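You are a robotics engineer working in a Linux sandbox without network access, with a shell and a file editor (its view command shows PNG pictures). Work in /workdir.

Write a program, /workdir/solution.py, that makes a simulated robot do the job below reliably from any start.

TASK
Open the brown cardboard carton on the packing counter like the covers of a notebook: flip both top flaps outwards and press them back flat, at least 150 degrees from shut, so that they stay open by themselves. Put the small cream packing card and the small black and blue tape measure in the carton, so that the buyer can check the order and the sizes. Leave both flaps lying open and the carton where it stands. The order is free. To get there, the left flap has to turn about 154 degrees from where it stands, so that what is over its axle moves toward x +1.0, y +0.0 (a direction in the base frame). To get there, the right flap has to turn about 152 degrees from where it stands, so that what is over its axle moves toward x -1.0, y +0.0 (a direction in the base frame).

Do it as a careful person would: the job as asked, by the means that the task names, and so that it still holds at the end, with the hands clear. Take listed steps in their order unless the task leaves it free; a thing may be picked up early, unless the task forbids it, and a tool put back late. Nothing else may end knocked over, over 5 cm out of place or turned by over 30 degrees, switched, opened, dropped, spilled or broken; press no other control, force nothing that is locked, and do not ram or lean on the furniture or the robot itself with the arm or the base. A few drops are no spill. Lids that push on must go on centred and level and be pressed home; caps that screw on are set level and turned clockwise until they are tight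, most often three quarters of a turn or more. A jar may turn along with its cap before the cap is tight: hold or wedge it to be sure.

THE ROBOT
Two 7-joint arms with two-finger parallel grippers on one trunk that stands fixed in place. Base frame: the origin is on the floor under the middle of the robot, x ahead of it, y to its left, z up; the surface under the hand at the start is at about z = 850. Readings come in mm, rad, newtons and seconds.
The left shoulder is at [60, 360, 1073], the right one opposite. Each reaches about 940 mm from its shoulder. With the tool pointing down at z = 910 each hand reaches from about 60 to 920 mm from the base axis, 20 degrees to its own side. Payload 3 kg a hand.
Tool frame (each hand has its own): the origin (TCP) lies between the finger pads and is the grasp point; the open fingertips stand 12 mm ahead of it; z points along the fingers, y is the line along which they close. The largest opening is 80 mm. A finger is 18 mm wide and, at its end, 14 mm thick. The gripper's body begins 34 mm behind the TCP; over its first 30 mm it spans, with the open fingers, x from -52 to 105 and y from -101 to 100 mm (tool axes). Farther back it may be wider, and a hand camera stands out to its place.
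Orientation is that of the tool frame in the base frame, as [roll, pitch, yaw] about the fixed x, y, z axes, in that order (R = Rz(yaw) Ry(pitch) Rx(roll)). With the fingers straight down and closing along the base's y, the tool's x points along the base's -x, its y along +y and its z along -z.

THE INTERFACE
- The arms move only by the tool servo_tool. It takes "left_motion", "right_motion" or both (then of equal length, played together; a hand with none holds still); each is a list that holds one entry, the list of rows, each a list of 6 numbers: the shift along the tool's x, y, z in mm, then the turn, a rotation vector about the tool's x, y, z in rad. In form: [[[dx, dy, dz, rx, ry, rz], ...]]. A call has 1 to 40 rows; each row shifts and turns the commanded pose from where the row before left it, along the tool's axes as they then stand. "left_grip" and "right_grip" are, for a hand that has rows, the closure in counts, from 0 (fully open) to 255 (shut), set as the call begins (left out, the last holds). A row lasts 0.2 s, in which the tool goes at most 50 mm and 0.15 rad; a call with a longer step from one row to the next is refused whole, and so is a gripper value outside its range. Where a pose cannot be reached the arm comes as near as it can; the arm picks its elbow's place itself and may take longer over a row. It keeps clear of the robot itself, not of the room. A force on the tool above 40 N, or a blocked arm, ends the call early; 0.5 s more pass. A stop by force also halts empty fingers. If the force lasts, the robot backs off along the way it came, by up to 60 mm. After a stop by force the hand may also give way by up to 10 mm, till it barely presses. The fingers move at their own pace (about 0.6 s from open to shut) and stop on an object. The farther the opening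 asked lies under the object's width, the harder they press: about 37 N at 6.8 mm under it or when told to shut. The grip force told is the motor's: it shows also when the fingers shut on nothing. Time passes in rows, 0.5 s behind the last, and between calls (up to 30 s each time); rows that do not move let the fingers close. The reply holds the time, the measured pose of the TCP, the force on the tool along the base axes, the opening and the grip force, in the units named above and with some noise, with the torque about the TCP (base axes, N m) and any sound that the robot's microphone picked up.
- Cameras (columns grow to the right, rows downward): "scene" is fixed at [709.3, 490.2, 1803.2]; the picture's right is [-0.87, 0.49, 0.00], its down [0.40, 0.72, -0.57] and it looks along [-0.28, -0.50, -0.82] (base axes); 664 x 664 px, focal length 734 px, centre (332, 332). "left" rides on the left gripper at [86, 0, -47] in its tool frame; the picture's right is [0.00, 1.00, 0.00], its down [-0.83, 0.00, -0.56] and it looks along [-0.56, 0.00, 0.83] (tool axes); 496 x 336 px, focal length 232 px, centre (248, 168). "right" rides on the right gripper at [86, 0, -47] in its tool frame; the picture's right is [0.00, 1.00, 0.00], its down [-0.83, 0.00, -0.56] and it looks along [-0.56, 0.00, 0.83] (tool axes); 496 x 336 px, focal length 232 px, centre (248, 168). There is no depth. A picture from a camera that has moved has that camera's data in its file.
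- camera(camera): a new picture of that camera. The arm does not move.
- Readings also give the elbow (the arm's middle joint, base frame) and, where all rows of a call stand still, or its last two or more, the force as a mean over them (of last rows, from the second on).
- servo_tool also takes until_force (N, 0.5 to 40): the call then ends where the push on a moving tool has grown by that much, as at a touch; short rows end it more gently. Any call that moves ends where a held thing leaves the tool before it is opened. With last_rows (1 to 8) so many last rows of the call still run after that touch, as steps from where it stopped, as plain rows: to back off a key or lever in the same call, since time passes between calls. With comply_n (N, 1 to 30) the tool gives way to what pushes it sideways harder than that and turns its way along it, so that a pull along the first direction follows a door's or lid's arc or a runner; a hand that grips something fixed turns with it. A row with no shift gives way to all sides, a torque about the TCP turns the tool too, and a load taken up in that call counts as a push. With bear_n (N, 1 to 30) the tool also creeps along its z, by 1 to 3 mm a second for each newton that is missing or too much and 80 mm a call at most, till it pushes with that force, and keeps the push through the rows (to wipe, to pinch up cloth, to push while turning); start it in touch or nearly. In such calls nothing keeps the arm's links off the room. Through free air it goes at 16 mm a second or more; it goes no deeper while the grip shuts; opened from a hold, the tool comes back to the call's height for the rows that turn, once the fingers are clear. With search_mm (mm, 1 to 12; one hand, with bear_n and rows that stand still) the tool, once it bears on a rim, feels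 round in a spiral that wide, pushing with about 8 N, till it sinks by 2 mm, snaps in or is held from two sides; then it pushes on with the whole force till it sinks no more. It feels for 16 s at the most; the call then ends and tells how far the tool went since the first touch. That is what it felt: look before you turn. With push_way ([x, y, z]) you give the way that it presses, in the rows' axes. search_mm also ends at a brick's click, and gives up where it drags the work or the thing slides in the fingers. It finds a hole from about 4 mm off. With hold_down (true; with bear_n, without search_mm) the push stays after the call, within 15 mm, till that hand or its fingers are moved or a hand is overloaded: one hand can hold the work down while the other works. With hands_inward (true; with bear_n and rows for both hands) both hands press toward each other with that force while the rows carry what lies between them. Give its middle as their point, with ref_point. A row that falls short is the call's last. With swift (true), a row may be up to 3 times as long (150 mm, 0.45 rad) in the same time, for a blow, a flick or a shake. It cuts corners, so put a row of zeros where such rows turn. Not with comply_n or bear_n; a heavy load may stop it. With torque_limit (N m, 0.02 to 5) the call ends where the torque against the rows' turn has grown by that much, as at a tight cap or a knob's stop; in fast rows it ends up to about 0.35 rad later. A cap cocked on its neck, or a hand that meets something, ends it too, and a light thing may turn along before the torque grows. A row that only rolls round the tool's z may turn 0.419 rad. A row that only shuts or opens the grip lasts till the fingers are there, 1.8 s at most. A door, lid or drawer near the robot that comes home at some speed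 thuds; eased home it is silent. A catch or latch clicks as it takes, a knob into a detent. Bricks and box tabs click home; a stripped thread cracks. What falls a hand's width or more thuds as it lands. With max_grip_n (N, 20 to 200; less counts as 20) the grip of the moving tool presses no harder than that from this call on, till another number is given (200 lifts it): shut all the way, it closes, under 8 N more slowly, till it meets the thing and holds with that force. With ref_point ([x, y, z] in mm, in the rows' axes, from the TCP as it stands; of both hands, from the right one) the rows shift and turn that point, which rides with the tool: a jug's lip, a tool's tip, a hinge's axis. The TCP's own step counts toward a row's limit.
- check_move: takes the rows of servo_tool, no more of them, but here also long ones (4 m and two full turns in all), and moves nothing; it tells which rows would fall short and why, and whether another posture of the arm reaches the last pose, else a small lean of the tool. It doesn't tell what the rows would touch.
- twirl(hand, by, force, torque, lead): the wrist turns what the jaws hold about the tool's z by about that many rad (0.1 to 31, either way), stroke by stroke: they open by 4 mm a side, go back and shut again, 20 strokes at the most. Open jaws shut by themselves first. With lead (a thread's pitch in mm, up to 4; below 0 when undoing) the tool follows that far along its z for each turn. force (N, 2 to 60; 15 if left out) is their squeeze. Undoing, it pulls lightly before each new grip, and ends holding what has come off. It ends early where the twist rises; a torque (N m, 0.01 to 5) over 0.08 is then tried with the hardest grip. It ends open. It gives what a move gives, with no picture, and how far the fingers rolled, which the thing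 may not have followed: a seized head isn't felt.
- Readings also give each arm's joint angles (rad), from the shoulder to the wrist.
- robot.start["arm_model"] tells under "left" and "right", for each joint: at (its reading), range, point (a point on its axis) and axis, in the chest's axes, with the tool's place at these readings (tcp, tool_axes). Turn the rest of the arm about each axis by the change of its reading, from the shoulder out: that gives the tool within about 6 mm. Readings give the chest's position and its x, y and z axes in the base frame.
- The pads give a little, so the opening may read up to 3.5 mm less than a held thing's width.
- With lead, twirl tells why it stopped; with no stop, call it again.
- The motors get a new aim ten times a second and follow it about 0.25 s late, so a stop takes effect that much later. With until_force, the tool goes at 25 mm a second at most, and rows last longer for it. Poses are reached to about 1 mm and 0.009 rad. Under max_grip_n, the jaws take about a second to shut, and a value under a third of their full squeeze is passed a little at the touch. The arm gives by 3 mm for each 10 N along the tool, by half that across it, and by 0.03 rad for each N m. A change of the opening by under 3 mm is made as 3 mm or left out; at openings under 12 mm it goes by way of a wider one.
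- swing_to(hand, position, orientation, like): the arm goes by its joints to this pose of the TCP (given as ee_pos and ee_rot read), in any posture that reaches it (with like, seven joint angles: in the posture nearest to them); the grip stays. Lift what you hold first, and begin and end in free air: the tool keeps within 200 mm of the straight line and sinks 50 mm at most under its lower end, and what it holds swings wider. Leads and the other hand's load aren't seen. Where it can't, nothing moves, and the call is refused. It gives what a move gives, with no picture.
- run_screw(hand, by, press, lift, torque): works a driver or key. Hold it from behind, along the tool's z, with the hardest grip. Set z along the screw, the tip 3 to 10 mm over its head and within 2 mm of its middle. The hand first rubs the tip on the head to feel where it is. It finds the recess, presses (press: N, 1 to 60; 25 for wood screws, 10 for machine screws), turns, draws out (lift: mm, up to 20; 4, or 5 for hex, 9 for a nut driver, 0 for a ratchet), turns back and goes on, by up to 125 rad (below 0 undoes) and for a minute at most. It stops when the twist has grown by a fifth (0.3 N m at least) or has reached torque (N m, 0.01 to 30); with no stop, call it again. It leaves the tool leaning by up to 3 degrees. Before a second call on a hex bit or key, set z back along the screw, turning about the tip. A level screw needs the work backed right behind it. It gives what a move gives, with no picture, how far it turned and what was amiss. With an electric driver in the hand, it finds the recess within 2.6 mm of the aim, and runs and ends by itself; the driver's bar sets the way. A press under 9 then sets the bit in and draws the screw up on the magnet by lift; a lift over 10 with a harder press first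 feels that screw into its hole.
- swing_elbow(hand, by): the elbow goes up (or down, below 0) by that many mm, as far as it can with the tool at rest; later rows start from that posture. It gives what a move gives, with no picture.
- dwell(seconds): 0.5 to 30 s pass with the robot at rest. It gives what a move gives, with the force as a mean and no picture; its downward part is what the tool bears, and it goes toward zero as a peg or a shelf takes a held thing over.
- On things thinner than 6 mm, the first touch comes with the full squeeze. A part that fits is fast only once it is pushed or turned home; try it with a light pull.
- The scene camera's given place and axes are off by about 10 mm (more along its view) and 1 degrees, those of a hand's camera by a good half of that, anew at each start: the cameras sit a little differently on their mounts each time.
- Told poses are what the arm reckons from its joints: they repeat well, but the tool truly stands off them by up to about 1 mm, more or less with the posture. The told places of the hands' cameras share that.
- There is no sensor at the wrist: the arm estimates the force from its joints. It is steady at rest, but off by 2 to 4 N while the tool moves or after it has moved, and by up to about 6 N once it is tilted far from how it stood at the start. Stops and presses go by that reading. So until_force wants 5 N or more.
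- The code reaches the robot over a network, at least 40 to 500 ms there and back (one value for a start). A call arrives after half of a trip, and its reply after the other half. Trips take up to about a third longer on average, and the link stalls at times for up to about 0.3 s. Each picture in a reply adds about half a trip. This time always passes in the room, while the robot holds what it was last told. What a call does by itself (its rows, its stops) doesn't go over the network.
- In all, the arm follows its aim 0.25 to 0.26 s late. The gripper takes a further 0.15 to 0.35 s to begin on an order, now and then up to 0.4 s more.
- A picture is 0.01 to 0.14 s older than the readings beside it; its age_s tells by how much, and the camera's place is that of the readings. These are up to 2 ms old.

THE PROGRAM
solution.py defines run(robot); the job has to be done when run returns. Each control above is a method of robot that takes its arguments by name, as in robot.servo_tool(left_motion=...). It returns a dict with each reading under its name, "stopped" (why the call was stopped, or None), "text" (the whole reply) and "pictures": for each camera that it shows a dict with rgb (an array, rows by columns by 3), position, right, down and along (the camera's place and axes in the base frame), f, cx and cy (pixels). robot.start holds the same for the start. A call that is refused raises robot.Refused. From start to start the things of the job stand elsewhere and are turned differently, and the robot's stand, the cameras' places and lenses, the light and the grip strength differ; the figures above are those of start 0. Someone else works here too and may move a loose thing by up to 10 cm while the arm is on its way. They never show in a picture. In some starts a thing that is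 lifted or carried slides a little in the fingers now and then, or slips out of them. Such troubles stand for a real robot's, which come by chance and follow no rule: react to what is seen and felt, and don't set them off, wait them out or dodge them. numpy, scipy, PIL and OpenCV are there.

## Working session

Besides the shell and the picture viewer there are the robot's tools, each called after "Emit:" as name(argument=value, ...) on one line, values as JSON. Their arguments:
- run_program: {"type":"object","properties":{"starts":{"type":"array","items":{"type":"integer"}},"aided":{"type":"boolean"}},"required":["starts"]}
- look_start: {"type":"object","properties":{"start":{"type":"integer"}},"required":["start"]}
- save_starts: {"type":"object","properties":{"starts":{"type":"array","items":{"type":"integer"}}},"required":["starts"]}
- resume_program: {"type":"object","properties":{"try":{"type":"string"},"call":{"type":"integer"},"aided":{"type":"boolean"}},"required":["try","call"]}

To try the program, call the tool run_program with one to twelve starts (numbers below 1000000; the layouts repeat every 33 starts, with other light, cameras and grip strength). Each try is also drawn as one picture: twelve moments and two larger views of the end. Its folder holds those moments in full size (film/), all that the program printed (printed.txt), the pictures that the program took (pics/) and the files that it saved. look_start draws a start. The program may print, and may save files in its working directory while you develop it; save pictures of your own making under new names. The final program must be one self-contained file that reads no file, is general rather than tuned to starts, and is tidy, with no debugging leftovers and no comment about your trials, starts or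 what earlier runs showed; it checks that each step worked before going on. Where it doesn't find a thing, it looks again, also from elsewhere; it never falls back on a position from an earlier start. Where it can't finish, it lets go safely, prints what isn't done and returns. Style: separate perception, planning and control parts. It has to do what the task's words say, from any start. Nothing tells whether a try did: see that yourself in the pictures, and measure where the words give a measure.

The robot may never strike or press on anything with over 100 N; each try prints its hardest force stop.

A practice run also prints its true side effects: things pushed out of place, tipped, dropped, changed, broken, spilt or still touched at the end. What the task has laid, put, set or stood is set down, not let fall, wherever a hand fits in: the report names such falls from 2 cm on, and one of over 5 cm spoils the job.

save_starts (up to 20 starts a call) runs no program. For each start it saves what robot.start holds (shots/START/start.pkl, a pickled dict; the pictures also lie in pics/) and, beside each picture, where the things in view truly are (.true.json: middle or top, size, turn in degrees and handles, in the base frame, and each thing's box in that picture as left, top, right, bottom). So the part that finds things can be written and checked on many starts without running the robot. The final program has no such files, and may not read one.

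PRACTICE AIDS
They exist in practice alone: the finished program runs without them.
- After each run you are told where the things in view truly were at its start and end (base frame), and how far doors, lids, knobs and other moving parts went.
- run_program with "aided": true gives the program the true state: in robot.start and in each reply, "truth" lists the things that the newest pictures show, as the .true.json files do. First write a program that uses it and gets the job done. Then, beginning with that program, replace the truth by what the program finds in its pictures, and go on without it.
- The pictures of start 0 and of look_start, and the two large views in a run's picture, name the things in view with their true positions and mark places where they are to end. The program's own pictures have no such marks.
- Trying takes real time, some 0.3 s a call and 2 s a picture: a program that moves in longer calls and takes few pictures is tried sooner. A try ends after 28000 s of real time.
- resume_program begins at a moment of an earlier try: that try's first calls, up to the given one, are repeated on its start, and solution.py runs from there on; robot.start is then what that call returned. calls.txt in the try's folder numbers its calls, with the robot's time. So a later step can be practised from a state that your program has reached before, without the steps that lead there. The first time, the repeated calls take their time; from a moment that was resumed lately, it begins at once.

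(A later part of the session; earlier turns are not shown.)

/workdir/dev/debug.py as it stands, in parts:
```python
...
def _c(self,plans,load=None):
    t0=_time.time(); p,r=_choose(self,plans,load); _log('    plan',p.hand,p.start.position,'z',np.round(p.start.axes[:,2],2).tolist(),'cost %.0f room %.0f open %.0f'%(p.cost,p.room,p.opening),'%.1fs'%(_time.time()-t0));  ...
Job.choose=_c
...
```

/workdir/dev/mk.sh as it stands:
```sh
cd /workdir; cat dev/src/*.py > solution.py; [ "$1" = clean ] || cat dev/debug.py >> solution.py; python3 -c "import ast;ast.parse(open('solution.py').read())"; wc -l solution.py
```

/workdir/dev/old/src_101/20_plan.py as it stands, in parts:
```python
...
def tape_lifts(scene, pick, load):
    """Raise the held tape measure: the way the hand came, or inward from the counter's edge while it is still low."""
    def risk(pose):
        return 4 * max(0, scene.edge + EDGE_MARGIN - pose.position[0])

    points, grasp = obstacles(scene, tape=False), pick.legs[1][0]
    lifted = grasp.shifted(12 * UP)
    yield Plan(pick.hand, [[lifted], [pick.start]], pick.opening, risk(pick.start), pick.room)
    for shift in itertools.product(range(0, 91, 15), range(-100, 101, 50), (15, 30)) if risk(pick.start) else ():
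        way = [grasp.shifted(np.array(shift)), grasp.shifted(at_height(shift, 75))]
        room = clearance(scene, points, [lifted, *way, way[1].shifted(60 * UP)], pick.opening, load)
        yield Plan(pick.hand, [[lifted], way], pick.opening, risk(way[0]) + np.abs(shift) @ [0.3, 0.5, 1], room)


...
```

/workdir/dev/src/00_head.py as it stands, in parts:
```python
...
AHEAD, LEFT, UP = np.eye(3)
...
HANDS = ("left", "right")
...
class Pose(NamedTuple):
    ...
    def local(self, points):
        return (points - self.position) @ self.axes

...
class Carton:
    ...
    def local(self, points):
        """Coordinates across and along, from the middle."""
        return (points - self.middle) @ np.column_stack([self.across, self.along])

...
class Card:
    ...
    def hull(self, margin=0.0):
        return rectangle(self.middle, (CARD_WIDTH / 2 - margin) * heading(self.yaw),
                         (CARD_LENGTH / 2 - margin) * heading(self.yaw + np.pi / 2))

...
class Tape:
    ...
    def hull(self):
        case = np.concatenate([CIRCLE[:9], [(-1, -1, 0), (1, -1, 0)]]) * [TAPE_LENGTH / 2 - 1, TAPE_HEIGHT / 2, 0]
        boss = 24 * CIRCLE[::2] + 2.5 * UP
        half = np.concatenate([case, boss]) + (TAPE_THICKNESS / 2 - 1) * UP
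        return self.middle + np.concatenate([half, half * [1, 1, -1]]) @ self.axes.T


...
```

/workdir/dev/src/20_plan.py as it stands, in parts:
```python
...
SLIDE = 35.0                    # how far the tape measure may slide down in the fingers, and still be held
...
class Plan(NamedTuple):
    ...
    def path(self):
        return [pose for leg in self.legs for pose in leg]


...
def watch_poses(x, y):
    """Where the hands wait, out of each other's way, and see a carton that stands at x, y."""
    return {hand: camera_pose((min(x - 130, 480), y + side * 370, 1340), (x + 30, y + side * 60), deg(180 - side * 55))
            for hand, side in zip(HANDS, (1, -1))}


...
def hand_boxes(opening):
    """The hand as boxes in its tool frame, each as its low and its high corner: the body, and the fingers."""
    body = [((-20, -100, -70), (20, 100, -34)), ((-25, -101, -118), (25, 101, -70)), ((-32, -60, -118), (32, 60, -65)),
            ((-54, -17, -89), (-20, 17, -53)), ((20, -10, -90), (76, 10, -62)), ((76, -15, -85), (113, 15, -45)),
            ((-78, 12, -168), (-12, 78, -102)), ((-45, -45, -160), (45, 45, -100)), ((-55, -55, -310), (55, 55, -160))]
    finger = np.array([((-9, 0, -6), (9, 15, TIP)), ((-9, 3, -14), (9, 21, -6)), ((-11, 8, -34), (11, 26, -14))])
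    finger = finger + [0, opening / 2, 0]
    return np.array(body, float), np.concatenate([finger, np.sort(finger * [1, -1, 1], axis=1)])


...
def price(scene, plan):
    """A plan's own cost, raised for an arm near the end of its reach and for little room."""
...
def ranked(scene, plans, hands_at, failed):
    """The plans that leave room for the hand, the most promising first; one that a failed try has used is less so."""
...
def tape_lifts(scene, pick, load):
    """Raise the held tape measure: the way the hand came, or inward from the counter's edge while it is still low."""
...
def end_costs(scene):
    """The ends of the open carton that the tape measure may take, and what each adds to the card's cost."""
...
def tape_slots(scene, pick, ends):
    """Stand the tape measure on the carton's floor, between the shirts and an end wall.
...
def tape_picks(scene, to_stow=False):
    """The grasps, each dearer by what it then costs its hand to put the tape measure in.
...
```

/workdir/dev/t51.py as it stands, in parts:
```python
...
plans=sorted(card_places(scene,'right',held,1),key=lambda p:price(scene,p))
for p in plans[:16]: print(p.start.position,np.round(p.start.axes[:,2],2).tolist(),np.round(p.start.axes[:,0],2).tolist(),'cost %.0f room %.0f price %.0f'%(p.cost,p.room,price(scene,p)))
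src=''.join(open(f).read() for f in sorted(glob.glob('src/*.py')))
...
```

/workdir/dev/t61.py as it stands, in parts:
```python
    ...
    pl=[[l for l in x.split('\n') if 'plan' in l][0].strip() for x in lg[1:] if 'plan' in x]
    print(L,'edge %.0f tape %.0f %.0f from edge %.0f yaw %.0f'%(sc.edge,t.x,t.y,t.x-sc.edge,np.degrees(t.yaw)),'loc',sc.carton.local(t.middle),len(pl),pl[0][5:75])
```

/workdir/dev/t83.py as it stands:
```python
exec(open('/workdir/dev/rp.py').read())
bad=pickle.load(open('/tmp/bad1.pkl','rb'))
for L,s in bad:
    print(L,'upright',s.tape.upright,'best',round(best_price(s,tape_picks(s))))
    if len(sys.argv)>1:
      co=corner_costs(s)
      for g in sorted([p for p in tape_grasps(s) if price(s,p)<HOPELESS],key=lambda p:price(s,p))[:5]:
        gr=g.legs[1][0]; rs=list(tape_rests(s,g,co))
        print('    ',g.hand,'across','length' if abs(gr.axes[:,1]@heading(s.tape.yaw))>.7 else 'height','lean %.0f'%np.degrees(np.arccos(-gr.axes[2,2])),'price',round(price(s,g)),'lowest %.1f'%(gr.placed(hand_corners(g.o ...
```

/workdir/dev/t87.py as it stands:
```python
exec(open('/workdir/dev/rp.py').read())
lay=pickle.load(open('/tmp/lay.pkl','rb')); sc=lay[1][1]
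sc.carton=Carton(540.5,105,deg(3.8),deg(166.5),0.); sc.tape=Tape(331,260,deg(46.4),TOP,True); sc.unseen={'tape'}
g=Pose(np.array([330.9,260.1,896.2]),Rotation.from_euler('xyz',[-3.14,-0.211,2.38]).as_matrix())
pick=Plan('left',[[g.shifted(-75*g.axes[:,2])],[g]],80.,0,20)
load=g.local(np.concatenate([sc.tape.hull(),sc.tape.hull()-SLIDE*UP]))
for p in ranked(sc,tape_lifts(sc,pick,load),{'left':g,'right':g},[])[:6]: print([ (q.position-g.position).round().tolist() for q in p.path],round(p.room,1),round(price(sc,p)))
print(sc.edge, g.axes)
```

```bash
cd /workdir; cp dev/old/src_101/20_plan.py dev/src/20_plan.py; python3 - <<'E'
def sub(f,a,b):
    s=open(f).read(); assert s.count(a)==1,(f,a,s.count(a)); open(f,'w').write(s.replace(a,b))
P='dev/src/20_plan.py'
sub(P,"""            ((-54, -17, -89), (-20, 17, -53)), ((20, -10, -90), (76, 10, -62)), ((76, -15, -85), (113, 15, -45)),
""","""            ((-31, -80, -70), (-20, 80, -38)), ((-43, -52, -89), (-31, 52, -44)), ((-54, -17, -89), (-43, 17, -51)),
            ((20, -10, -90), (76, 10, -62)), ((76, -15, -85), (113, 15, -45)),
""")
E
python3 dev/t87.py | head -6; cat > dev/t89.py <<'E'
exec(open('/workdir/dev/rp.py').read())
lay=pickle.load(open('/tmp/lay.pkl','rb'))
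for L in sorted(lay):
    d,s=lay[L]; s.unseen=set()
    if s.tape.x>s.edge+80 and L not in (2,5,7,20,25,27): continue
    picks=ranked(s,tape_picks(s),watch_poses(s.carton.x,s.carton.y),[])[:2]
    for pick in picks:
        g=pick.legs[1][0]; load=g.local(np.concatenate([s.tape.hull(),s.tape.hull()-SLIDE*UP])); u=replace(s,unseen={'tape'}); out=[]
        p=ranked(u,tape_lifts(u,pick,load),{h:g for h in HANDS},[])[0]
        sl=ranked(u,tape_slots(u,pick,end_costs(u)),{h:g for h in HANDS},[])
        print(L,'from edge %.0f'%(s.tape.x-s.edge),pick.hand,'price %.0f'%price(s,pick),(p.path[1].position-g.position).round().astype(int).tolist(),'room %.0f'%p.room,'slot',[(round(q.room,1),round(price(u,q))) for q in sl[:2]],flush=True)
E
OMP_NUM_THREADS=1 timeout 200 python3 dev/t89.py; timeout 100 python3 dev/t83.py
```

```text
[[0.0, 0.0, 12.0], [90.0, 100.0, 30.0], [90.0, 100.0, 75.0]] 3.3 240
[[0.0, 0.0, 12.0], [75.0, 100.0, 30.0], [75.0, 100.0, 75.0]] 3.6 264
[[0.0, 0.0, 12.0], [90.0, 100.0, 15.0], [90.0, 100.0, 75.0]] 1.6 280
[[0.0, 0.0, 12.0], [11.0, -11.0, 73.0]] 20 296
[[0.0, 0.0, 12.0], [60.0, 100.0, 30.0], [60.0, 100.0, 75.0]] 3.7 319
[[0.0, 0.0, 12.0], [75.0, 100.0, 15.0], [75.0, 100.0, 75.0]] 1.2 330
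1 from edge 36 right price 376 [15, 0, 15] room 6 slot []
1 from edge 36 right price 384 [45, 50, 15] room 6 slot []
2 from edge 174 left price 164 [3, 15, 73] room 7 slot [(np.float64(6.3), 83), (np.float64(6.3), 232)]
2 from edge 174 left price 170 [3, 15, 73] room 8 slot [(np.float64(8.9), 75), (np.float64(8.9), 225)]
3 from edge 77 left price 117 [45, 0, 15] room 31 slot [(np.float64(6.3), 87), (np.float64(6.3), 252)]
3 from edge 77 left price 123 [45, 0, 15] room 24 slot [(np.float64(6.3), 78), (np.float64(6.3), 261)]
4 from edge 49 right price 364 [45, 50, 30] room 6 slot []
4 from edge 49 left price 373 [45, 50, 30] room 6 slot []
5 from edge 292 left price 266 [23, 11, 70] room 7 slot [(np.float64(5.0), 158), (np.float64(5.0), 263)]
5 from edge 292 left price 278 [0, 0, 75] room 17 slot []
7 from edge 194 left price 202 [-7, 14, 73] room 7 slot [(np.float64(8.9), 84), (np.float64(8.9), 291)]
7 from edge 194 left price 206 [-7, 14, 73] room 9 slot [(np.float64(11.3), 77), (np.float64(11.3), 285)]
10 from edge 75 left price 93 [45, 0, 15] room 40 slot [(np.float64(6.3), 73), (np.float64(6.3), 342)]
10 from edge 75 left price 101 [45, 0, 15] room 40 slot [(np.float64(8.9), 65), (np.float64(8.9), 354)]
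13 from edge 71 right price 435 [60, -50, 15] room 8 slot []
13 from edge 71 right price 545 [45, -50, 15] room 7 slot []
16 from edge 60 left price 107 [60, 0, 15] room 10 slot [(np.float64(8.9), 69), (np.float64(8.9), 266)]
16 from edge 60 left price 111 [60, 0, 15] room 10 slot [(np.float64(6.3), 76), (np.float64(6.3), 273)]
19 from edge 73 left price 167 [60, 0, 15] room 17 slot [(np.float64(11.3), 90), (np.float64(11.3), 285)]
19 from edge 73 left price 170 [60, 0, 15] room 17 slot [(np.float64(8.9), 97), (np.float64(8.9), 291)]
20 from edge 233 left price 128 [4, 15, 73] room 21 slot [(np.float64(8.9), 73), (np.float64(8.9), 273)]
20 from edge 233 left price 128 [4, 15, 73] room 17 slot [(np.float64(6.3), 81), (np.float64(6.3), 281)]
22 from edge 38 left price 356 [90, 0, 15] room 22 slot []
22 from edge 38 left price 368 [90, 0, 15] room 24 slot []
25 from edge 317 left price 234 [-11, -11, 73] room 18 slot [(np.float64(8.9), 181), (np.float64(8.9), 1941)]
25 from edge 317 left price 238 [-11, -11, 73] room 15 slot [(np.float64(6.3), 189), (np.float64(6.3), 1933)]
27 from edge 210 left price 428 [-14, 28, 68] room 12 slot []
27 from edge 210 left price 552 [-28, 55, 43] room 4 slot []
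9 upright False best 540
27 upright False best 539
27 upright False best 582
27 upright False best 535
29 upright False best 1133
29 upright False best 3000
```

```bash
cd /workdir; python3 - <<'E'
def sub(f,a,b):
    s=open(f).read(); assert s.count(a)==1,(f,a,s.count(a)); open(f,'w').write(s.replace(a,b))
P='dev/src/20_plan.py'
sub(P,"range(-100, 101, 50), (15, 30)) if risk","range(-100, 101, 50), (15, 30, 45)) if risk")
E
python3 dev/t87.py | head -4; cat > solution.py <<'E'
import numpy as np
from scipy.spatial.transform import Rotation
def run(robot):
    s=robot.start; R=Rotation.from_euler('xyz',s['left_ee_rot']).as_matrix()
    rows=[]
    for d,n in (((0,0,12),1),((90,100,33),10),((0,0,30),3)): rows+=[[*(np.array(d,float)@R/n),0,0,0]]*n
    print(robot.servo_tool(left_motion=[rows])['left_ee_pos']); robot.camera(camera='scene')
E
```

```text
[[0.0, 0.0, 12.0], [90.0, 100.0, 45.0], [90.0, 100.0, 75.0]] 3.9 232
[[0.0, 0.0, 12.0], [90.0, 100.0, 30.0], [90.0, 100.0, 75.0]] 3.3 240
[[0.0, 0.0, 12.0], [75.0, 100.0, 30.0], [75.0, 100.0, 75.0]] 3.6 264
[[0.0, 0.0, 12.0], [75.0, 100.0, 45.0], [75.0, 100.0, 75.0]] 3.9 270
```

Emit:
resume_program(try="101_start463", call=54)

```text
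start 463: the program ran to its end; ended at 142 s after 2 calls; force stops 0; side effects: tape measure is still touched; picture: runs/106_start463/film.png
truly, at the start (base frame, mm): left flap middle [599.0, 110.0, 952.0], turned to 10.8 degrees (shut 0.0, open 170.0); right flap middle [475.0, 102.0, 954.0], turned to 12.9 degrees (shut 0.0, open 170.0); packing card middle [410.0, -320.0, 850.0], turned -90.0 degrees; unsealed red-marked Brivenn t-shirt carton middle [537.0, 106.0, 895.0], turned -176.0 degrees; tape measure middle [332.0, 260.0, 883.0], turned 47.0 degrees; lid middle [800.0, 200.0, 1060.0], turned -90.0 degrees; rubber stamp middle [580.0, -230.0, 889.0], turned -90.0 degrees; bagged t-shirt middle [535.0, 104.0, 917.0]; bagged t-shirt middle [536.0, 107.0, 892.0]
truly, at the end (base frame, mm): left flap middle [715.0, 117.0, 954.0], turned to 166.7 degrees (shut 0.0, open 170.0); right flap middle [480.0, 103.0, 941.0], turned to -0.0 degrees (shut 0.0, open 170.0); packing card middle [410.0, -320.0, 850.0], turned -90.0 degrees; unsealed red-marked Brivenn t-shirt carton middle [540.0, 106.0, 895.0], turned -176.0 degrees; tape measure middle [421.0, 360.0, 959.0], turned 47.0 degrees; bagged t-shirt middle [537.0, 104.0, 917.0]; bagged t-shirt middle [538.0, 107.0, 892.0]; bagged t-shirt middle [539.0, 109.0, 867.0]; handkerchief middle [479.0, 682.0, 863.0], its own corners [[654.0, 498.0, 865.0], [658.0, 834.0, 862.0], [323.0, 852.0, 864.0], [319.0, 515.0, 863.0]], 100% lying open; tabletop ironing board middle [480.0, 680.0, 856.0], turned 90.0 degrees; top packing counter drawer middle [513.0, 150.0, 662.0], slid to 0.0 (shut 0.0, open 488.0); tumbler middle [800.0, 320.0, 896.0], turned -90.0 degrees; pen pot middle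 [810.0, 460.0, 899.0], turned -90.0 degrees; water bottle middle [800.0, 200.0, 956.0], turned -90.0 degrees; lid middle [800.0, 200.0, 1060.0], turned -90.0 degrees; rubber stamp middle [580.0, -230.0, 889.0], turned -90.0 degrees
truly, parts that move: left flap turns from 0 (shut) to 170 (open) degrees: 10.8 at the start, 10.8 to 166.7 on the way, 166.7 at the end; right flap turns from 0 (shut) to 170 (open) degrees: 12.9 at the start, -0 to 12.9 on the way, -0 at the end; top packing counter drawer slides from 0 (shut) to 488 (open) mm: 0 at the start, 0 to 0 on the way, 0 at the end
[420.4, 360.3, 971.4]
```

```bash
cd /workdir; sh dev/mk.sh clean; awk 'length>120' solution.py | wc -l; diff dev/old/solution_101.py solution.py; md5sum solution.py
```

```text
2098 solution.py
0
1086c1086,1087
<             ((-54, -17, -89), (-20, 17, -53)), ((20, -10, -90), (76, 10, -62)), ((76, -15, -85), (113, 15, -45)),
---
>             ((-31, -80, -70), (-20, 80, -38)), ((-43, -52, -89), (-31, 52, -44)), ((-54, -17, -89), (-43, 17, -51)),
>             ((20, -10, -90), (76, 10, -62)), ((76, -15, -85), (113, 15, -45)),
1322c1323
<     for shift in itertools.product(range(0, 91, 15), range(-100, 101, 50), (15, 30)) if risk(pick.start) else ():
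---
>     for shift in itertools.product(range(0, 91, 15), range(-100, 101, 50), (15, 30, 45)) if risk(pick.start) else ():
17cc1e0a2c4d6688e3fc891ab2ff2c6b  solution.py
```

```bash
cd /workdir; cp solution.py dev/old/solution_107.py; cp -r dev/src dev/old/src_107
```

```text
(no output)
```

Emit:
run_program(starts=[472,473,474,475,476,477,478,479,480,481,482])

```text
start 472: the program ran to its end; ended at 291 s after 136 calls; force stops 0; side effects: none; picture: runs/107_start472/film.png
truly, at the start (base frame, mm): left flap middle [734.0, -36.0, 952.0], turned to 10.8 degrees (shut 0.0, open 170.0); right flap middle [610.0, -32.0, 954.0], turned to 12.9 degrees (shut 0.0, open 170.0); packing card middle [510.0, -420.0, 850.0], turned -90.0 degrees; unsealed red-marked Brivenn t-shirt carton middle [672.0, -34.0, 895.0], turned 178.0 degrees; tape measure middle [471.0, 299.0, 883.0], turned -10.0 degrees; bagged t-shirt middle [670.0, -36.0, 917.0]; rubber stamp middle [680.0, -330.0, 889.0], turned -90.0 degrees; bagged t-shirt middle [671.0, -33.0, 892.0]
truly, at the end (base frame, mm): left flap middle [843.0, -42.0, 951.0], turned to 169.6 degrees (shut 0.0, open 170.0); right flap middle [494.0, -26.0, 956.0], turned to 165.2 degrees (shut 0.0, open 170.0); packing card middle [670.0, -199.0, 888.0], turned -3.0 degrees; unsealed red-marked Brivenn t-shirt carton middle [668.0, -34.0, 895.0], turned 177.0 degrees; tape measure middle [675.0, 129.0, 887.0], turned -2.0 degrees; rubber stamp middle [680.0, -330.0, 889.0], turned -90.0 degrees
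truly, parts that move: left flap turns from 0 (shut) to 170 (open) degrees: 10.8 at the start, 10.8 to 169.6 on the way, 169.6 at the end; right flap turns from 0 (shut) to 170 (open) degrees: 12.9 at the start, 0 to 165.2 on the way, 165.2 at the end; cash box key turns from 0 (shut) to 90 (open) degrees: 0 at the start, 0 to 0 on the way, 0 at the end; cash box lid turns from 0 (shut) to 105 (open) degrees: -0 at the start, -0 to -0 on the way, -0 at the end; top packing counter drawer slides from 0 (shut) to 488 (open) mm: 0 at the start, 0 to 0 on the way, 0 at the end
Done.

start 473: the program ran to its end; ended at 318 s after 152 calls; force stops 0; side effects: none; picture: runs/107_start473/film.png
truly, at the start (base frame, mm): left flap middle [600.0, -29.0, 952.0], turned to 10.8 degrees (shut 0.0, open 170.0); right flap middle [536.0, 77.0, 954.0], turned to 12.9 degrees (shut 0.0, open 170.0); packing card middle [460.0, -370.0, 850.0], turned -90.0 degrees; unsealed red-marked Brivenn t-shirt carton middle [568.0, 24.0, 895.0], turned 121.0 degrees; tape measure middle [558.0, 361.0, 883.0], turned -73.0 degrees; rubber stamp middle [630.0, -280.0, 889.0], turned -90.0 degrees; ink pad middle [810.0, -270.0, 858.0], turned -90.0 degrees; bagged t-shirt middle [565.0, 25.0, 917.0]; cash box key middle [706.0, -509.0, 886.0], turned to 0.0 degrees (shut 0.0, open 90.0); cash box lid middle [791.0, -510.0, 913.0], turned to -0.0 degrees (shut 0.0, open 105.0); bagged t-shirt middle [568.0, 25.0, 892.0]; lid middle [850.0, 150.0, 1060.0], turned -90.0 degrees; bagged t-shirt middle [571.0, 26.0, 867.0]
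truly, at the end (base frame, mm): left flap middle [656.0, -125.0, 952.0], turned to 169.3 degrees (shut 0.0, open 170.0); right flap middle [478.0, 175.0, 955.0], turned to 166.0 degrees (shut 0.0, open 170.0); packing card middle [438.0, -59.0, 892.0], turned -60.0 degrees; unsealed red-marked Brivenn t-shirt carton middle [567.0, 25.0, 895.0], turned 121.0 degrees; tape measure middle [705.0, 107.0, 887.0], turned -60.0 degrees; rubber stamp middle [630.0, -280.0, 889.0], turned -90.0 degrees
truly, parts that move: left flap turns from 0 (shut) to 170 (open) degrees: 10.8 at the start, 10.8 to 169.3 on the way, 169.3 at the end; right flap turns from 0 (shut) to 170 (open) degrees: 12.9 at the start, 0.6 to 166 on the way, 166 at the end; cash box key turns from 0 (shut) to 90 (open) degrees: 0 at the start, 0 to 0 on the way, 0 at the end; cash box lid turns from 0 (shut) to 105 (open) degrees: -0 at the start, -0 to -0 on the way, -0 at the end; top packing counter drawer slides from 0 (shut) to 488 (open) mm: 0 at the start, 0 to 0 on the way, 0 at the end
Done.

start 474: the program ran to its end; ended at 255 s after 140 calls; force stops 0; side effects: none; picture: runs/107_start474/film.png
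truly, at the start (base frame, mm): left flap middle [684.0, -97.0, 952.0], turned to 10.8 degrees (shut 0.0, open 170.0); right flap middle [642.0, 20.0, 954.0], turned to 12.9 degrees (shut 0.0, open 170.0); packing card middle [560.0, -470.0, 850.0], turned -90.0 degrees; unsealed red-marked Brivenn t-shirt carton middle [663.0, -39.0, 895.0], turned 110.0 degrees; tape measure middle [706.0, 213.0, 883.0], turned 3.0 degrees; bagged t-shirt middle [660.0, -38.0, 917.0]; bagged t-shirt middle [666.0, -38.0, 867.0]
truly, at the end (base frame, mm): left flap middle [718.0, -203.0, 953.0], turned to 167.9 degrees (shut 0.0, open 170.0); right flap middle [607.0, 128.0, 955.0], turned to 165.3 degrees (shut 0.0, open 170.0); packing card middle [518.0, -125.0, 888.0], turned -71.0 degrees; unsealed red-marked Brivenn t-shirt carton middle [662.0, -37.0, 895.0], turned 109.0 degrees; tape measure middle [817.0, 15.0, 887.0], turned 107.0 degrees
truly, parts that move: left flap turns from 0 (shut) to 170 (open) degrees: 10.8 at the start, 10.8 to 167.9 on the way, 167.9 at the end; right flap turns from 0 (shut) to 170 (open) degrees: 12.9 at the start, 0.8 to 165.3 on the way, 165.3 at the end; top packing counter drawer slides from 0 (shut) to 488 (open) mm: 0 at the start, 0 to 0 on the way, 0 at the end; cash box key turns from 0 (shut) to 90 (open) degrees: 0 at the start, 0 to 0 on the way, 0 at the end; cash box lid turns from 0 (shut) to 105 (open) degrees: -0 at the start, -0 to -0 on the way, -0 at the end
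Done.

start 475: the program ran to its end; ended at 274 s after 136 calls; force stops 0; side effects: none; picture: runs/107_start475/film.png
truly, at the start (base frame, mm): left flap middle [639.0, 32.0, 952.0], turned to 10.8 degrees (shut 0.0, open 170.0); right flap middle [518.0, 4.0, 954.0], turned to 12.9 degrees (shut 0.0, open 170.0); packing card middle [410.0, -370.0, 850.0], turned -90.0 degrees; unsealed red-marked Brivenn t-shirt carton middle [579.0, 18.0, 895.0], turned -167.0 degrees; tape measure middle [410.0, 377.0, 883.0], turned -135.0 degrees; rubber stamp middle [580.0, -280.0, 889.0], turned -90.0 degrees; ink pad middle [760.0, -270.0, 858.0], turned -90.0 degrees; bagged t-shirt middle [578.0, 16.0, 917.0]; bagged t-shirt middle [578.0, 18.0, 892.0]; tape dispenser middle [810.0, -70.0, 886.0], turned -90.0 degrees; lid middle [800.0, 150.0, 1060.0], turned -90.0 degrees; bagged t-shirt middle [579.0, 21.0, 867.0]; cash box lid middle [741.0, -510.0, 913.0], turned to -0.0 degrees (shut 0.0, open 105.0); cash box key middle [656.0, -509.0, 886.0], turned to 0.0 degrees (shut 0.0, open 90.0); cash box middle [740.0, -510.0, 880.0], turned 90.0 degrees
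truly, at the end (base frame, mm): left flap middle [750.0, 58.0, 956.0], turned to 164.9 degrees (shut 0.0, open 170.0); right flap middle [410.0, -23.0, 953.0], turned to 167.4 degrees (shut 0.0, open 170.0); packing card middle [626.0, -141.0, 888.0], turned 13.0 degrees; unsealed red-marked Brivenn t-shirt carton middle [580.0, 18.0, 895.0], turned -167.0 degrees; tape measure middle [544.0, 174.0, 887.0], turned -170.0 degrees; rubber stamp middle [580.0, -280.0, 889.0], turned -90.0 degrees; lid middle [827.0, 157.0, 1060.0], turned -91.0 degrees
truly, parts that move: left flap turns from 0 (shut) to 170 (open) degrees: 10.8 at the start, 4 to 164.9 on the way, 164.9 at the end; right flap turns from 0 (shut) to 170 (open) degrees: 12.9 at the start, 12.9 to 167.4 on the way, 167.4 at the end; cash box lid turns from 0 (shut) to 105 (open) degrees: -0 at the start, -0 to -0 on the way, -0 at the end; cash box key turns from 0 (shut) to 90 (open) degrees: 0 at the start, 0 to 0 on the way, 0 at the end; top packing counter drawer slides from 0 (shut) to 488 (open) mm: 0 at the start, 0 to 0 on the way, 0 at the end
Done.

start 476: the program ran to its end; ended at 257 s after 119 calls; force stops 0; side effects: none; picture: runs/107_start476/film.png
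truly, at the start (base frame, mm): left flap middle [706.0, 50.0, 952.0], turned to 10.8 degrees (shut 0.0, open 170.0); right flap middle [584.0, 26.0, 954.0], turned to 12.9 degrees (shut 0.0, open 170.0); packing card middle [510.0, -370.0, 850.0], turned -90.0 degrees; unsealed red-marked Brivenn t-shirt carton middle [645.0, 38.0, 895.0], turned -169.0 degrees; tape measure middle [501.0, 349.0, 883.0], turned 20.0 degrees; bagged t-shirt middle [644.0, 36.0, 917.0]; lid middle [900.0, 150.0, 1060.0], turned -90.0 degrees; rubber stamp middle [680.0, -280.0, 889.0], turned -90.0 degrees
truly, at the end (base frame, mm): left flap middle [816.0, 74.0, 955.0], turned to 166.1 degrees (shut 0.0, open 170.0); right flap middle [475.0, 1.0, 953.0], turned to 167.9 degrees (shut 0.0, open 170.0); packing card middle [657.0, -127.0, 887.0], turned 12.0 degrees; unsealed red-marked Brivenn t-shirt carton middle [646.0, 38.0, 895.0], turned -168.0 degrees; tape measure middle [611.0, 195.0, 887.0], turned 12.0 degrees; rubber stamp middle [680.0, -280.0, 889.0], turned -90.0 degrees
truly, parts that move: left flap turns from 0 (shut) to 170 (open) degrees: 10.8 at the start, 3.1 to 166.1 on the way, 166.1 at the end; right flap turns from 0 (shut) to 170 (open) degrees: 12.9 at the start, 12.9 to 167.9 on the way, 167.9 at the end; cash box key turns from 0 (shut) to 90 (open) degrees: 0 at the start, 0 to 0 on the way, 0 at the end; cash box lid turns from 0 (shut) to 105 (open) degrees: -0 at the start, -0 to -0 on the way, -0 at the end; top packing counter drawer slides from 0 (shut) to 488 (open) mm: 0 at the start, 0 to 0 on the way, 0 at the end
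Done.

start 477: the program ran to its end; ended at 298 s after 176 calls; force stops 0; side effects: none; picture: runs/107_start477/film.png
truly, at the start (base frame, mm): left flap middle [532.0, -50.0, 952.0], turned to 10.8 degrees (shut 0.0, open 170.0); right flap middle [408.0, -50.0, 954.0], turned to 12.9 degrees (shut 0.0, open 170.0); packing card middle [360.0, -470.0, 850.0], turned -90.0 degrees; unsealed red-marked Brivenn t-shirt carton middle [470.0, -50.0, 895.0], turned -180.0 degrees; tape measure middle [401.0, 196.0, 883.0], turned -120.0 degrees; lid middle [750.0, 50.0, 1060.0], turned -90.0 degrees; rubber stamp middle [530.0, -380.0, 889.0], turned -90.0 degrees; bagged t-shirt middle [468.0, -52.0, 917.0]; bagged t-shirt middle [469.0, -49.0, 892.0]; bagged t-shirt middle [470.0, -47.0, 867.0]; ink pad middle [710.0, -370.0, 858.0], turned -90.0 degrees
truly, at the end (base frame, mm): left flap middle [645.0, -53.0, 952.0], turned to 168.7 degrees (shut 0.0, open 170.0); right flap middle [295.0, -48.0, 955.0], turned to 165.6 degrees (shut 0.0, open 170.0); packing card middle [474.0, -215.0, 888.0], turned -1.0 degrees; unsealed red-marked Brivenn t-shirt carton middle [469.0, -50.0, 895.0], turned 179.0 degrees; tape measure middle [471.0, 113.0, 887.0], turned 179.0 degrees; rubber stamp middle [530.0, -380.0, 889.0], turned -90.0 degrees
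truly, parts that move: left flap turns from 0 (shut) to 170 (open) degrees: 10.8 at the start, 10.8 to 168.7 on the way, 168.7 at the end; right flap turns from 0 (shut) to 170 (open) degrees: 12.9 at the start, -0 to 165.6 on the way, 165.6 at the end; cash box lid turns from 0 (shut) to 105 (open) degrees: -0 at the start, -0 to -0 on the way, -0 at the end; cash box key turns from 0 (shut) to 90 (open) degrees: 0 at the start, 0 to 0 on the way, 0 at the end; top packing counter drawer slides from 0 (shut) to 488 (open) mm: 0 at the start, 0 to 0 on the way, 0 at the end
Done.

start 478: the program ran to its end; ended at 241 s after 118 calls; force stops 0; side effects: none; picture: runs/107_start478/film.png
truly, at the start (base frame, mm): left flap middle [641.0, 60.0, 952.0], turned to 10.8 degrees (shut 0.0, open 170.0); right flap middle [517.0, 59.0, 954.0], turned to 12.9 degrees (shut 0.0, open 170.0); packing card middle [460.0, -270.0, 850.0], turned -90.0 degrees; unsealed red-marked Brivenn t-shirt carton middle [579.0, 59.0, 895.0], turned -180.0 degrees; tape measure middle [406.0, 470.0, 883.0], turned 2.0 degrees; rubber stamp middle [630.0, -180.0, 889.0], turned -90.0 degrees; lid middle [850.0, 250.0, 1060.0], turned -90.0 degrees; bagged t-shirt middle [577.0, 57.0, 917.0]; bagged t-shirt middle [578.0, 60.0, 892.0]; ink pad middle [810.0, -170.0, 858.0], turned -90.0 degrees; cash box key middle [706.0, -409.0, 886.0], turned to 0.0 degrees (shut 0.0, open 90.0)
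truly, at the end (base frame, mm): left flap middle [752.0, 61.0, 954.0], turned to 166.6 degrees (shut 0.0, open 170.0); right flap middle [403.0, 58.0, 953.0], turned to 168.3 degrees (shut 0.0, open 170.0); packing card middle [547.0, -106.0, 888.0], turned 0.0 degrees; unsealed red-marked Brivenn t-shirt carton middle [578.0, 60.0, 895.0], turned -180.0 degrees; tape measure middle [575.0, 222.0, 887.0], turned 1.0 degrees; lid middle [850.0, 250.0, 1060.0], turned -90.0 degrees; rubber stamp middle [630.0, -180.0, 889.0], turned -90.0 degrees
truly, parts that move: left flap turns from 0 (shut) to 170 (open) degrees: 10.8 at the start, 2.7 to 166.6 on the way, 166.6 at the end; right flap turns from 0 (shut) to 170 (open) degrees: 12.9 at the start, 12.9 to 168.3 on the way, 168.3 at the end; cash box key turns from 0 (shut) to 90 (open) degrees: 0 at the start, 0 to 0 on the way, 0 at the end; cash box lid turns from 0 (shut) to 105 (open) degrees: -0 at the start, -0 to -0 on the way, -0 at the end; top packing counter drawer slides from 0 (shut) to 488 (open) mm: 0 at the start, 0 to 0 on the way, 0 at the end
Done.

start 479: the program ran to its end; ended at 389 s after 179 calls; force stops 0; side effects: none; picture: runs/107_start479/film.png
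truly, at the start (base frame, mm): left flap middle [635.0, 102.0, 952.0], turned to 10.8 degrees (shut 0.0, open 170.0); right flap middle [591.0, -14.0, 954.0], turned to 12.9 degrees (shut 0.0, open 170.0); packing card middle [510.0, -420.0, 850.0], turned -90.0 degrees; unsealed red-marked Brivenn t-shirt carton middle [613.0, 44.0, 895.0], turned -110.0 degrees; tape measure middle [602.0, 289.0, 883.0], turned -87.0 degrees; bagged t-shirt middle [614.0, 42.0, 917.0]; bagged t-shirt middle [612.0, 43.0, 892.0]; lid middle [900.0, 100.0, 1060.0], turned -90.0 degrees; bagged t-shirt middle [610.0, 45.0, 867.0]; rubber stamp middle [680.0, -330.0, 889.0], turned -90.0 degrees
truly, at the end (base frame, mm): left flap middle [670.0, 209.0, 955.0], turned to 166.2 degrees (shut 0.0, open 170.0); right flap middle [554.0, -121.0, 953.0], turned to 168.0 degrees (shut 0.0, open 170.0); packing card middle [474.0, 101.0, 890.0], turned 70.0 degrees; unsealed red-marked Brivenn t-shirt carton middle [613.0, 44.0, 895.0], turned -109.0 degrees; tape measure middle [766.0, -9.0, 887.0], turned -109.0 degrees
truly, parts that move: left flap turns from 0 (shut) to 170 (open) degrees: 10.8 at the start, 1.8 to 166.2 on the way, 166.2 at the end; right flap turns from 0 (shut) to 170 (open) degrees: 12.9 at the start, 12.9 to 168 on the way, 168 at the end; cash box key turns from 0 (shut) to 90 (open) degrees: 0 at the start, 0 to 0 on the way, 0 at the end; top packing counter drawer slides from 0 (shut) to 488 (open) mm: 0 at the start, 0 to 0 on the way, 0 at the end; cash box lid turns from 0 (shut) to 105 (open) degrees: -0 at the start, -0 to -0 on the way, -0 at the end
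put the tape measure in: it has slipped out of the fingers
Done.

start 480: the program ran to its end; ended at 416 s after 217 calls; force stops 0; side effects: none; picture: runs/107_start480/film.png
truly, at the start (base frame, mm): left flap middle [673.0, 3.0, 952.0], turned to 10.8 degrees (shut 0.0, open 170.0); right flap middle [549.0, 9.0, 954.0], turned to 12.9 degrees (shut 0.0, open 170.0); packing card middle [460.0, -420.0, 850.0], turned -90.0 degrees; unsealed red-marked Brivenn t-shirt carton middle [611.0, 6.0, 895.0], turned 177.0 degrees; tape measure middle [704.0, 320.0, 883.0], turned -60.0 degrees; lid middle [850.0, 100.0, 1060.0], turned -90.0 degrees; rubber stamp middle [630.0, -330.0, 889.0], turned -90.0 degrees; bagged t-shirt middle [609.0, 4.0, 917.0]; water bottle middle [850.0, 100.0, 956.0], turned -90.0 degrees; bagged t-shirt middle [610.0, 7.0, 892.0]; bagged t-shirt middle [611.0, 9.0, 867.0]; tumbler middle [850.0, 220.0, 896.0], turned -90.0 degrees; pen pot middle [860.0, 360.0, 899.0], turned -90.0 degrees; ink pad middle [810.0, -320.0, 858.0], turned -90.0 degrees
truly, at the end (base frame, mm): left flap middle [788.0, -5.0, 952.0], turned to 168.6 degrees (shut 0.0, open 170.0); right flap middle [439.0, 17.0, 954.0], turned to 166.8 degrees (shut 0.0, open 170.0); packing card middle [612.0, 172.0, 888.0], turned 177.0 degrees; unsealed red-marked Brivenn t-shirt carton middle [613.0, 6.0, 895.0], turned 176.0 degrees; tape measure middle [604.0, -157.0, 887.0], turned -3.0 degrees; rubber stamp middle [630.0, -330.0, 889.0], turned -90.0 degrees
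truly, parts that move: left flap turns from 0 (shut) to 170 (open) degrees: 10.8 at the start, 10.2 to 168.6 on the way, 168.6 at the end; right flap turns from 0 (shut) to 170 (open) degrees: 12.9 at the start, -0 to 166.8 on the way, 166.8 at the end; cash box key turns from 0 (shut) to 90 (open) degrees: 0 at the start, 0 to 0 on the way, 0 at the end; cash box lid turns from 0 (shut) to 105 (open) degrees: -0 at the start, -0 to -0 on the way, -0 at the end; top packing counter drawer slides from 0 (shut) to 488 (open) mm: 0 at the start, 0 to 0 on the way, 0 at the end; iron heat dial turns from 0 (shut) to 270 (open) degrees: 0 at the start, 0 to 0 on the way, 0 at the end
put the tape measure in: it has slipped out of the fingers
put the tape measure in: it has slipped out of the fingers
Done.

start 481: the program ran to its end; ended at 279 s after 118 calls; force stops 0; side effects: none; picture: runs/107_start481/film.png
truly, at the start (base frame, mm): left flap middle [754.0, 123.0, 952.0], turned to 10.8 degrees (shut 0.0, open 170.0); right flap middle [633.0, 95.0, 954.0], turned to 12.9 degrees (shut 0.0, open 170.0); packing card middle [560.0, -320.0, 850.0], turned -90.0 degrees; unsealed red-marked Brivenn t-shirt carton middle [694.0, 109.0, 895.0], turned -167.0 degrees; tape measure middle [519.0, 441.0, 883.0], turned -16.0 degrees; lid middle [950.0, 200.0, 1060.0], turned -90.0 degrees; bagged t-shirt middle [693.0, 107.0, 917.0]
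truly, at the end (base frame, mm): left flap middle [864.0, 151.0, 953.0], turned to 168.2 degrees (shut 0.0, open 170.0); right flap middle [525.0, 68.0, 956.0], turned to 164.8 degrees (shut 0.0, open 170.0); packing card middle [734.0, -50.0, 888.0], turned 14.0 degrees; unsealed red-marked Brivenn t-shirt carton middle [694.0, 109.0, 895.0], turned -166.0 degrees; tape measure middle [656.0, 268.0, 887.0], turned 14.0 degrees
truly, parts that move: left flap turns from 0 (shut) to 170 (open) degrees: 10.8 at the start, 10.8 to 168.2 on the way, 168.2 at the end; right flap turns from 0 (shut) to 170 (open) degrees: 12.9 at the start, -0 to 164.8 on the way, 164.8 at the end; top packing counter drawer slides from 0 (shut) to 488 (open) mm: 0 at the start, 0 to 0 on the way, 0 at the end; cash box key turns from 0 (shut) to 90 (open) degrees: 0 at the start, 0 to 0 on the way, 0 at the end; cash box lid turns from 0 (shut) to 105 (open) degrees: -0 at the start, -0 to -0 on the way, -0 at the end
Done.

start 482: the program ran to its end; ended at 209 s after 118 calls; force stops 0; side effects: none; picture: runs/107_start482/film.png
truly, at the start (base frame, mm): left flap middle [572.0, 121.0, 952.0], turned to 10.8 degrees (shut 0.0, open 170.0); right flap middle [453.0, 85.0, 954.0], turned to 12.9 degrees (shut 0.0, open 170.0); packing card middle [410.0, -370.0, 850.0], turned -90.0 degrees; unsealed red-marked Brivenn t-shirt carton middle [513.0, 103.0, 895.0], turned -163.0 degrees; tape measure middle [530.0, 385.0, 883.0], turned 165.0 degrees; rubber stamp middle [580.0, -280.0, 889.0], turned -90.0 degrees; bagged t-shirt middle [512.0, 100.0, 917.0]; bagged t-shirt middle [512.0, 103.0, 892.0]; lid middle [800.0, 150.0, 1060.0], turned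 -90.0 degrees
truly, at the end (base frame, mm): left flap middle [682.0, 154.0, 954.0], turned to 166.6 degrees (shut 0.0, open 170.0); right flap middle [347.0, 54.0, 952.0], turned to 169.3 degrees (shut 0.0, open 170.0); packing card middle [556.0, -44.0, 892.0], turned 18.0 degrees; unsealed red-marked Brivenn t-shirt carton middle [515.0, 104.0, 895.0], turned -163.0 degrees; tape measure middle [468.0, 260.0, 887.0], turned 17.0 degrees
truly, parts that move: left flap turns from 0 (shut) to 170 (open) degrees: 10.8 at the start, 2.1 to 166.6 on the way, 166.6 at the end; right flap turns from 0 (shut) to 170 (open) degrees: 12.9 at the start, 12.9 to 169.3 on the way, 169.3 at the end; cash box key turns from 0 (shut) to 90 (open) degrees: 0 at the start, 0 to 0 on the way, 0 at the end; cash box lid turns from 0 (shut) to 105 (open) degrees: -0 at the start, -0 to -0 on the way, -0 at the end; iron heat dial turns from 0 (shut) to 270 (open) degrees: 0 at the start, 0 to 0 on the way, 0 at the end; top packing counter drawer slides from 0 (shut) to 488 (open) mm: 0 at the start, 0 to 0 on the way, 0 at the end
Done.
```

```bash
cd /workdir && md5sum solution.py dev/old/solution_107.py && wc -l solution.py && ls
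```

```text
17cc1e0a2c4d6688e3fc891ab2ff2c6b  solution.py
17cc1e0a2c4d6688e3fc891ab2ff2c6b  dev/old/solution_107.py
2098 solution.py
dev
pics
runs
shots
solution.py
start0
```

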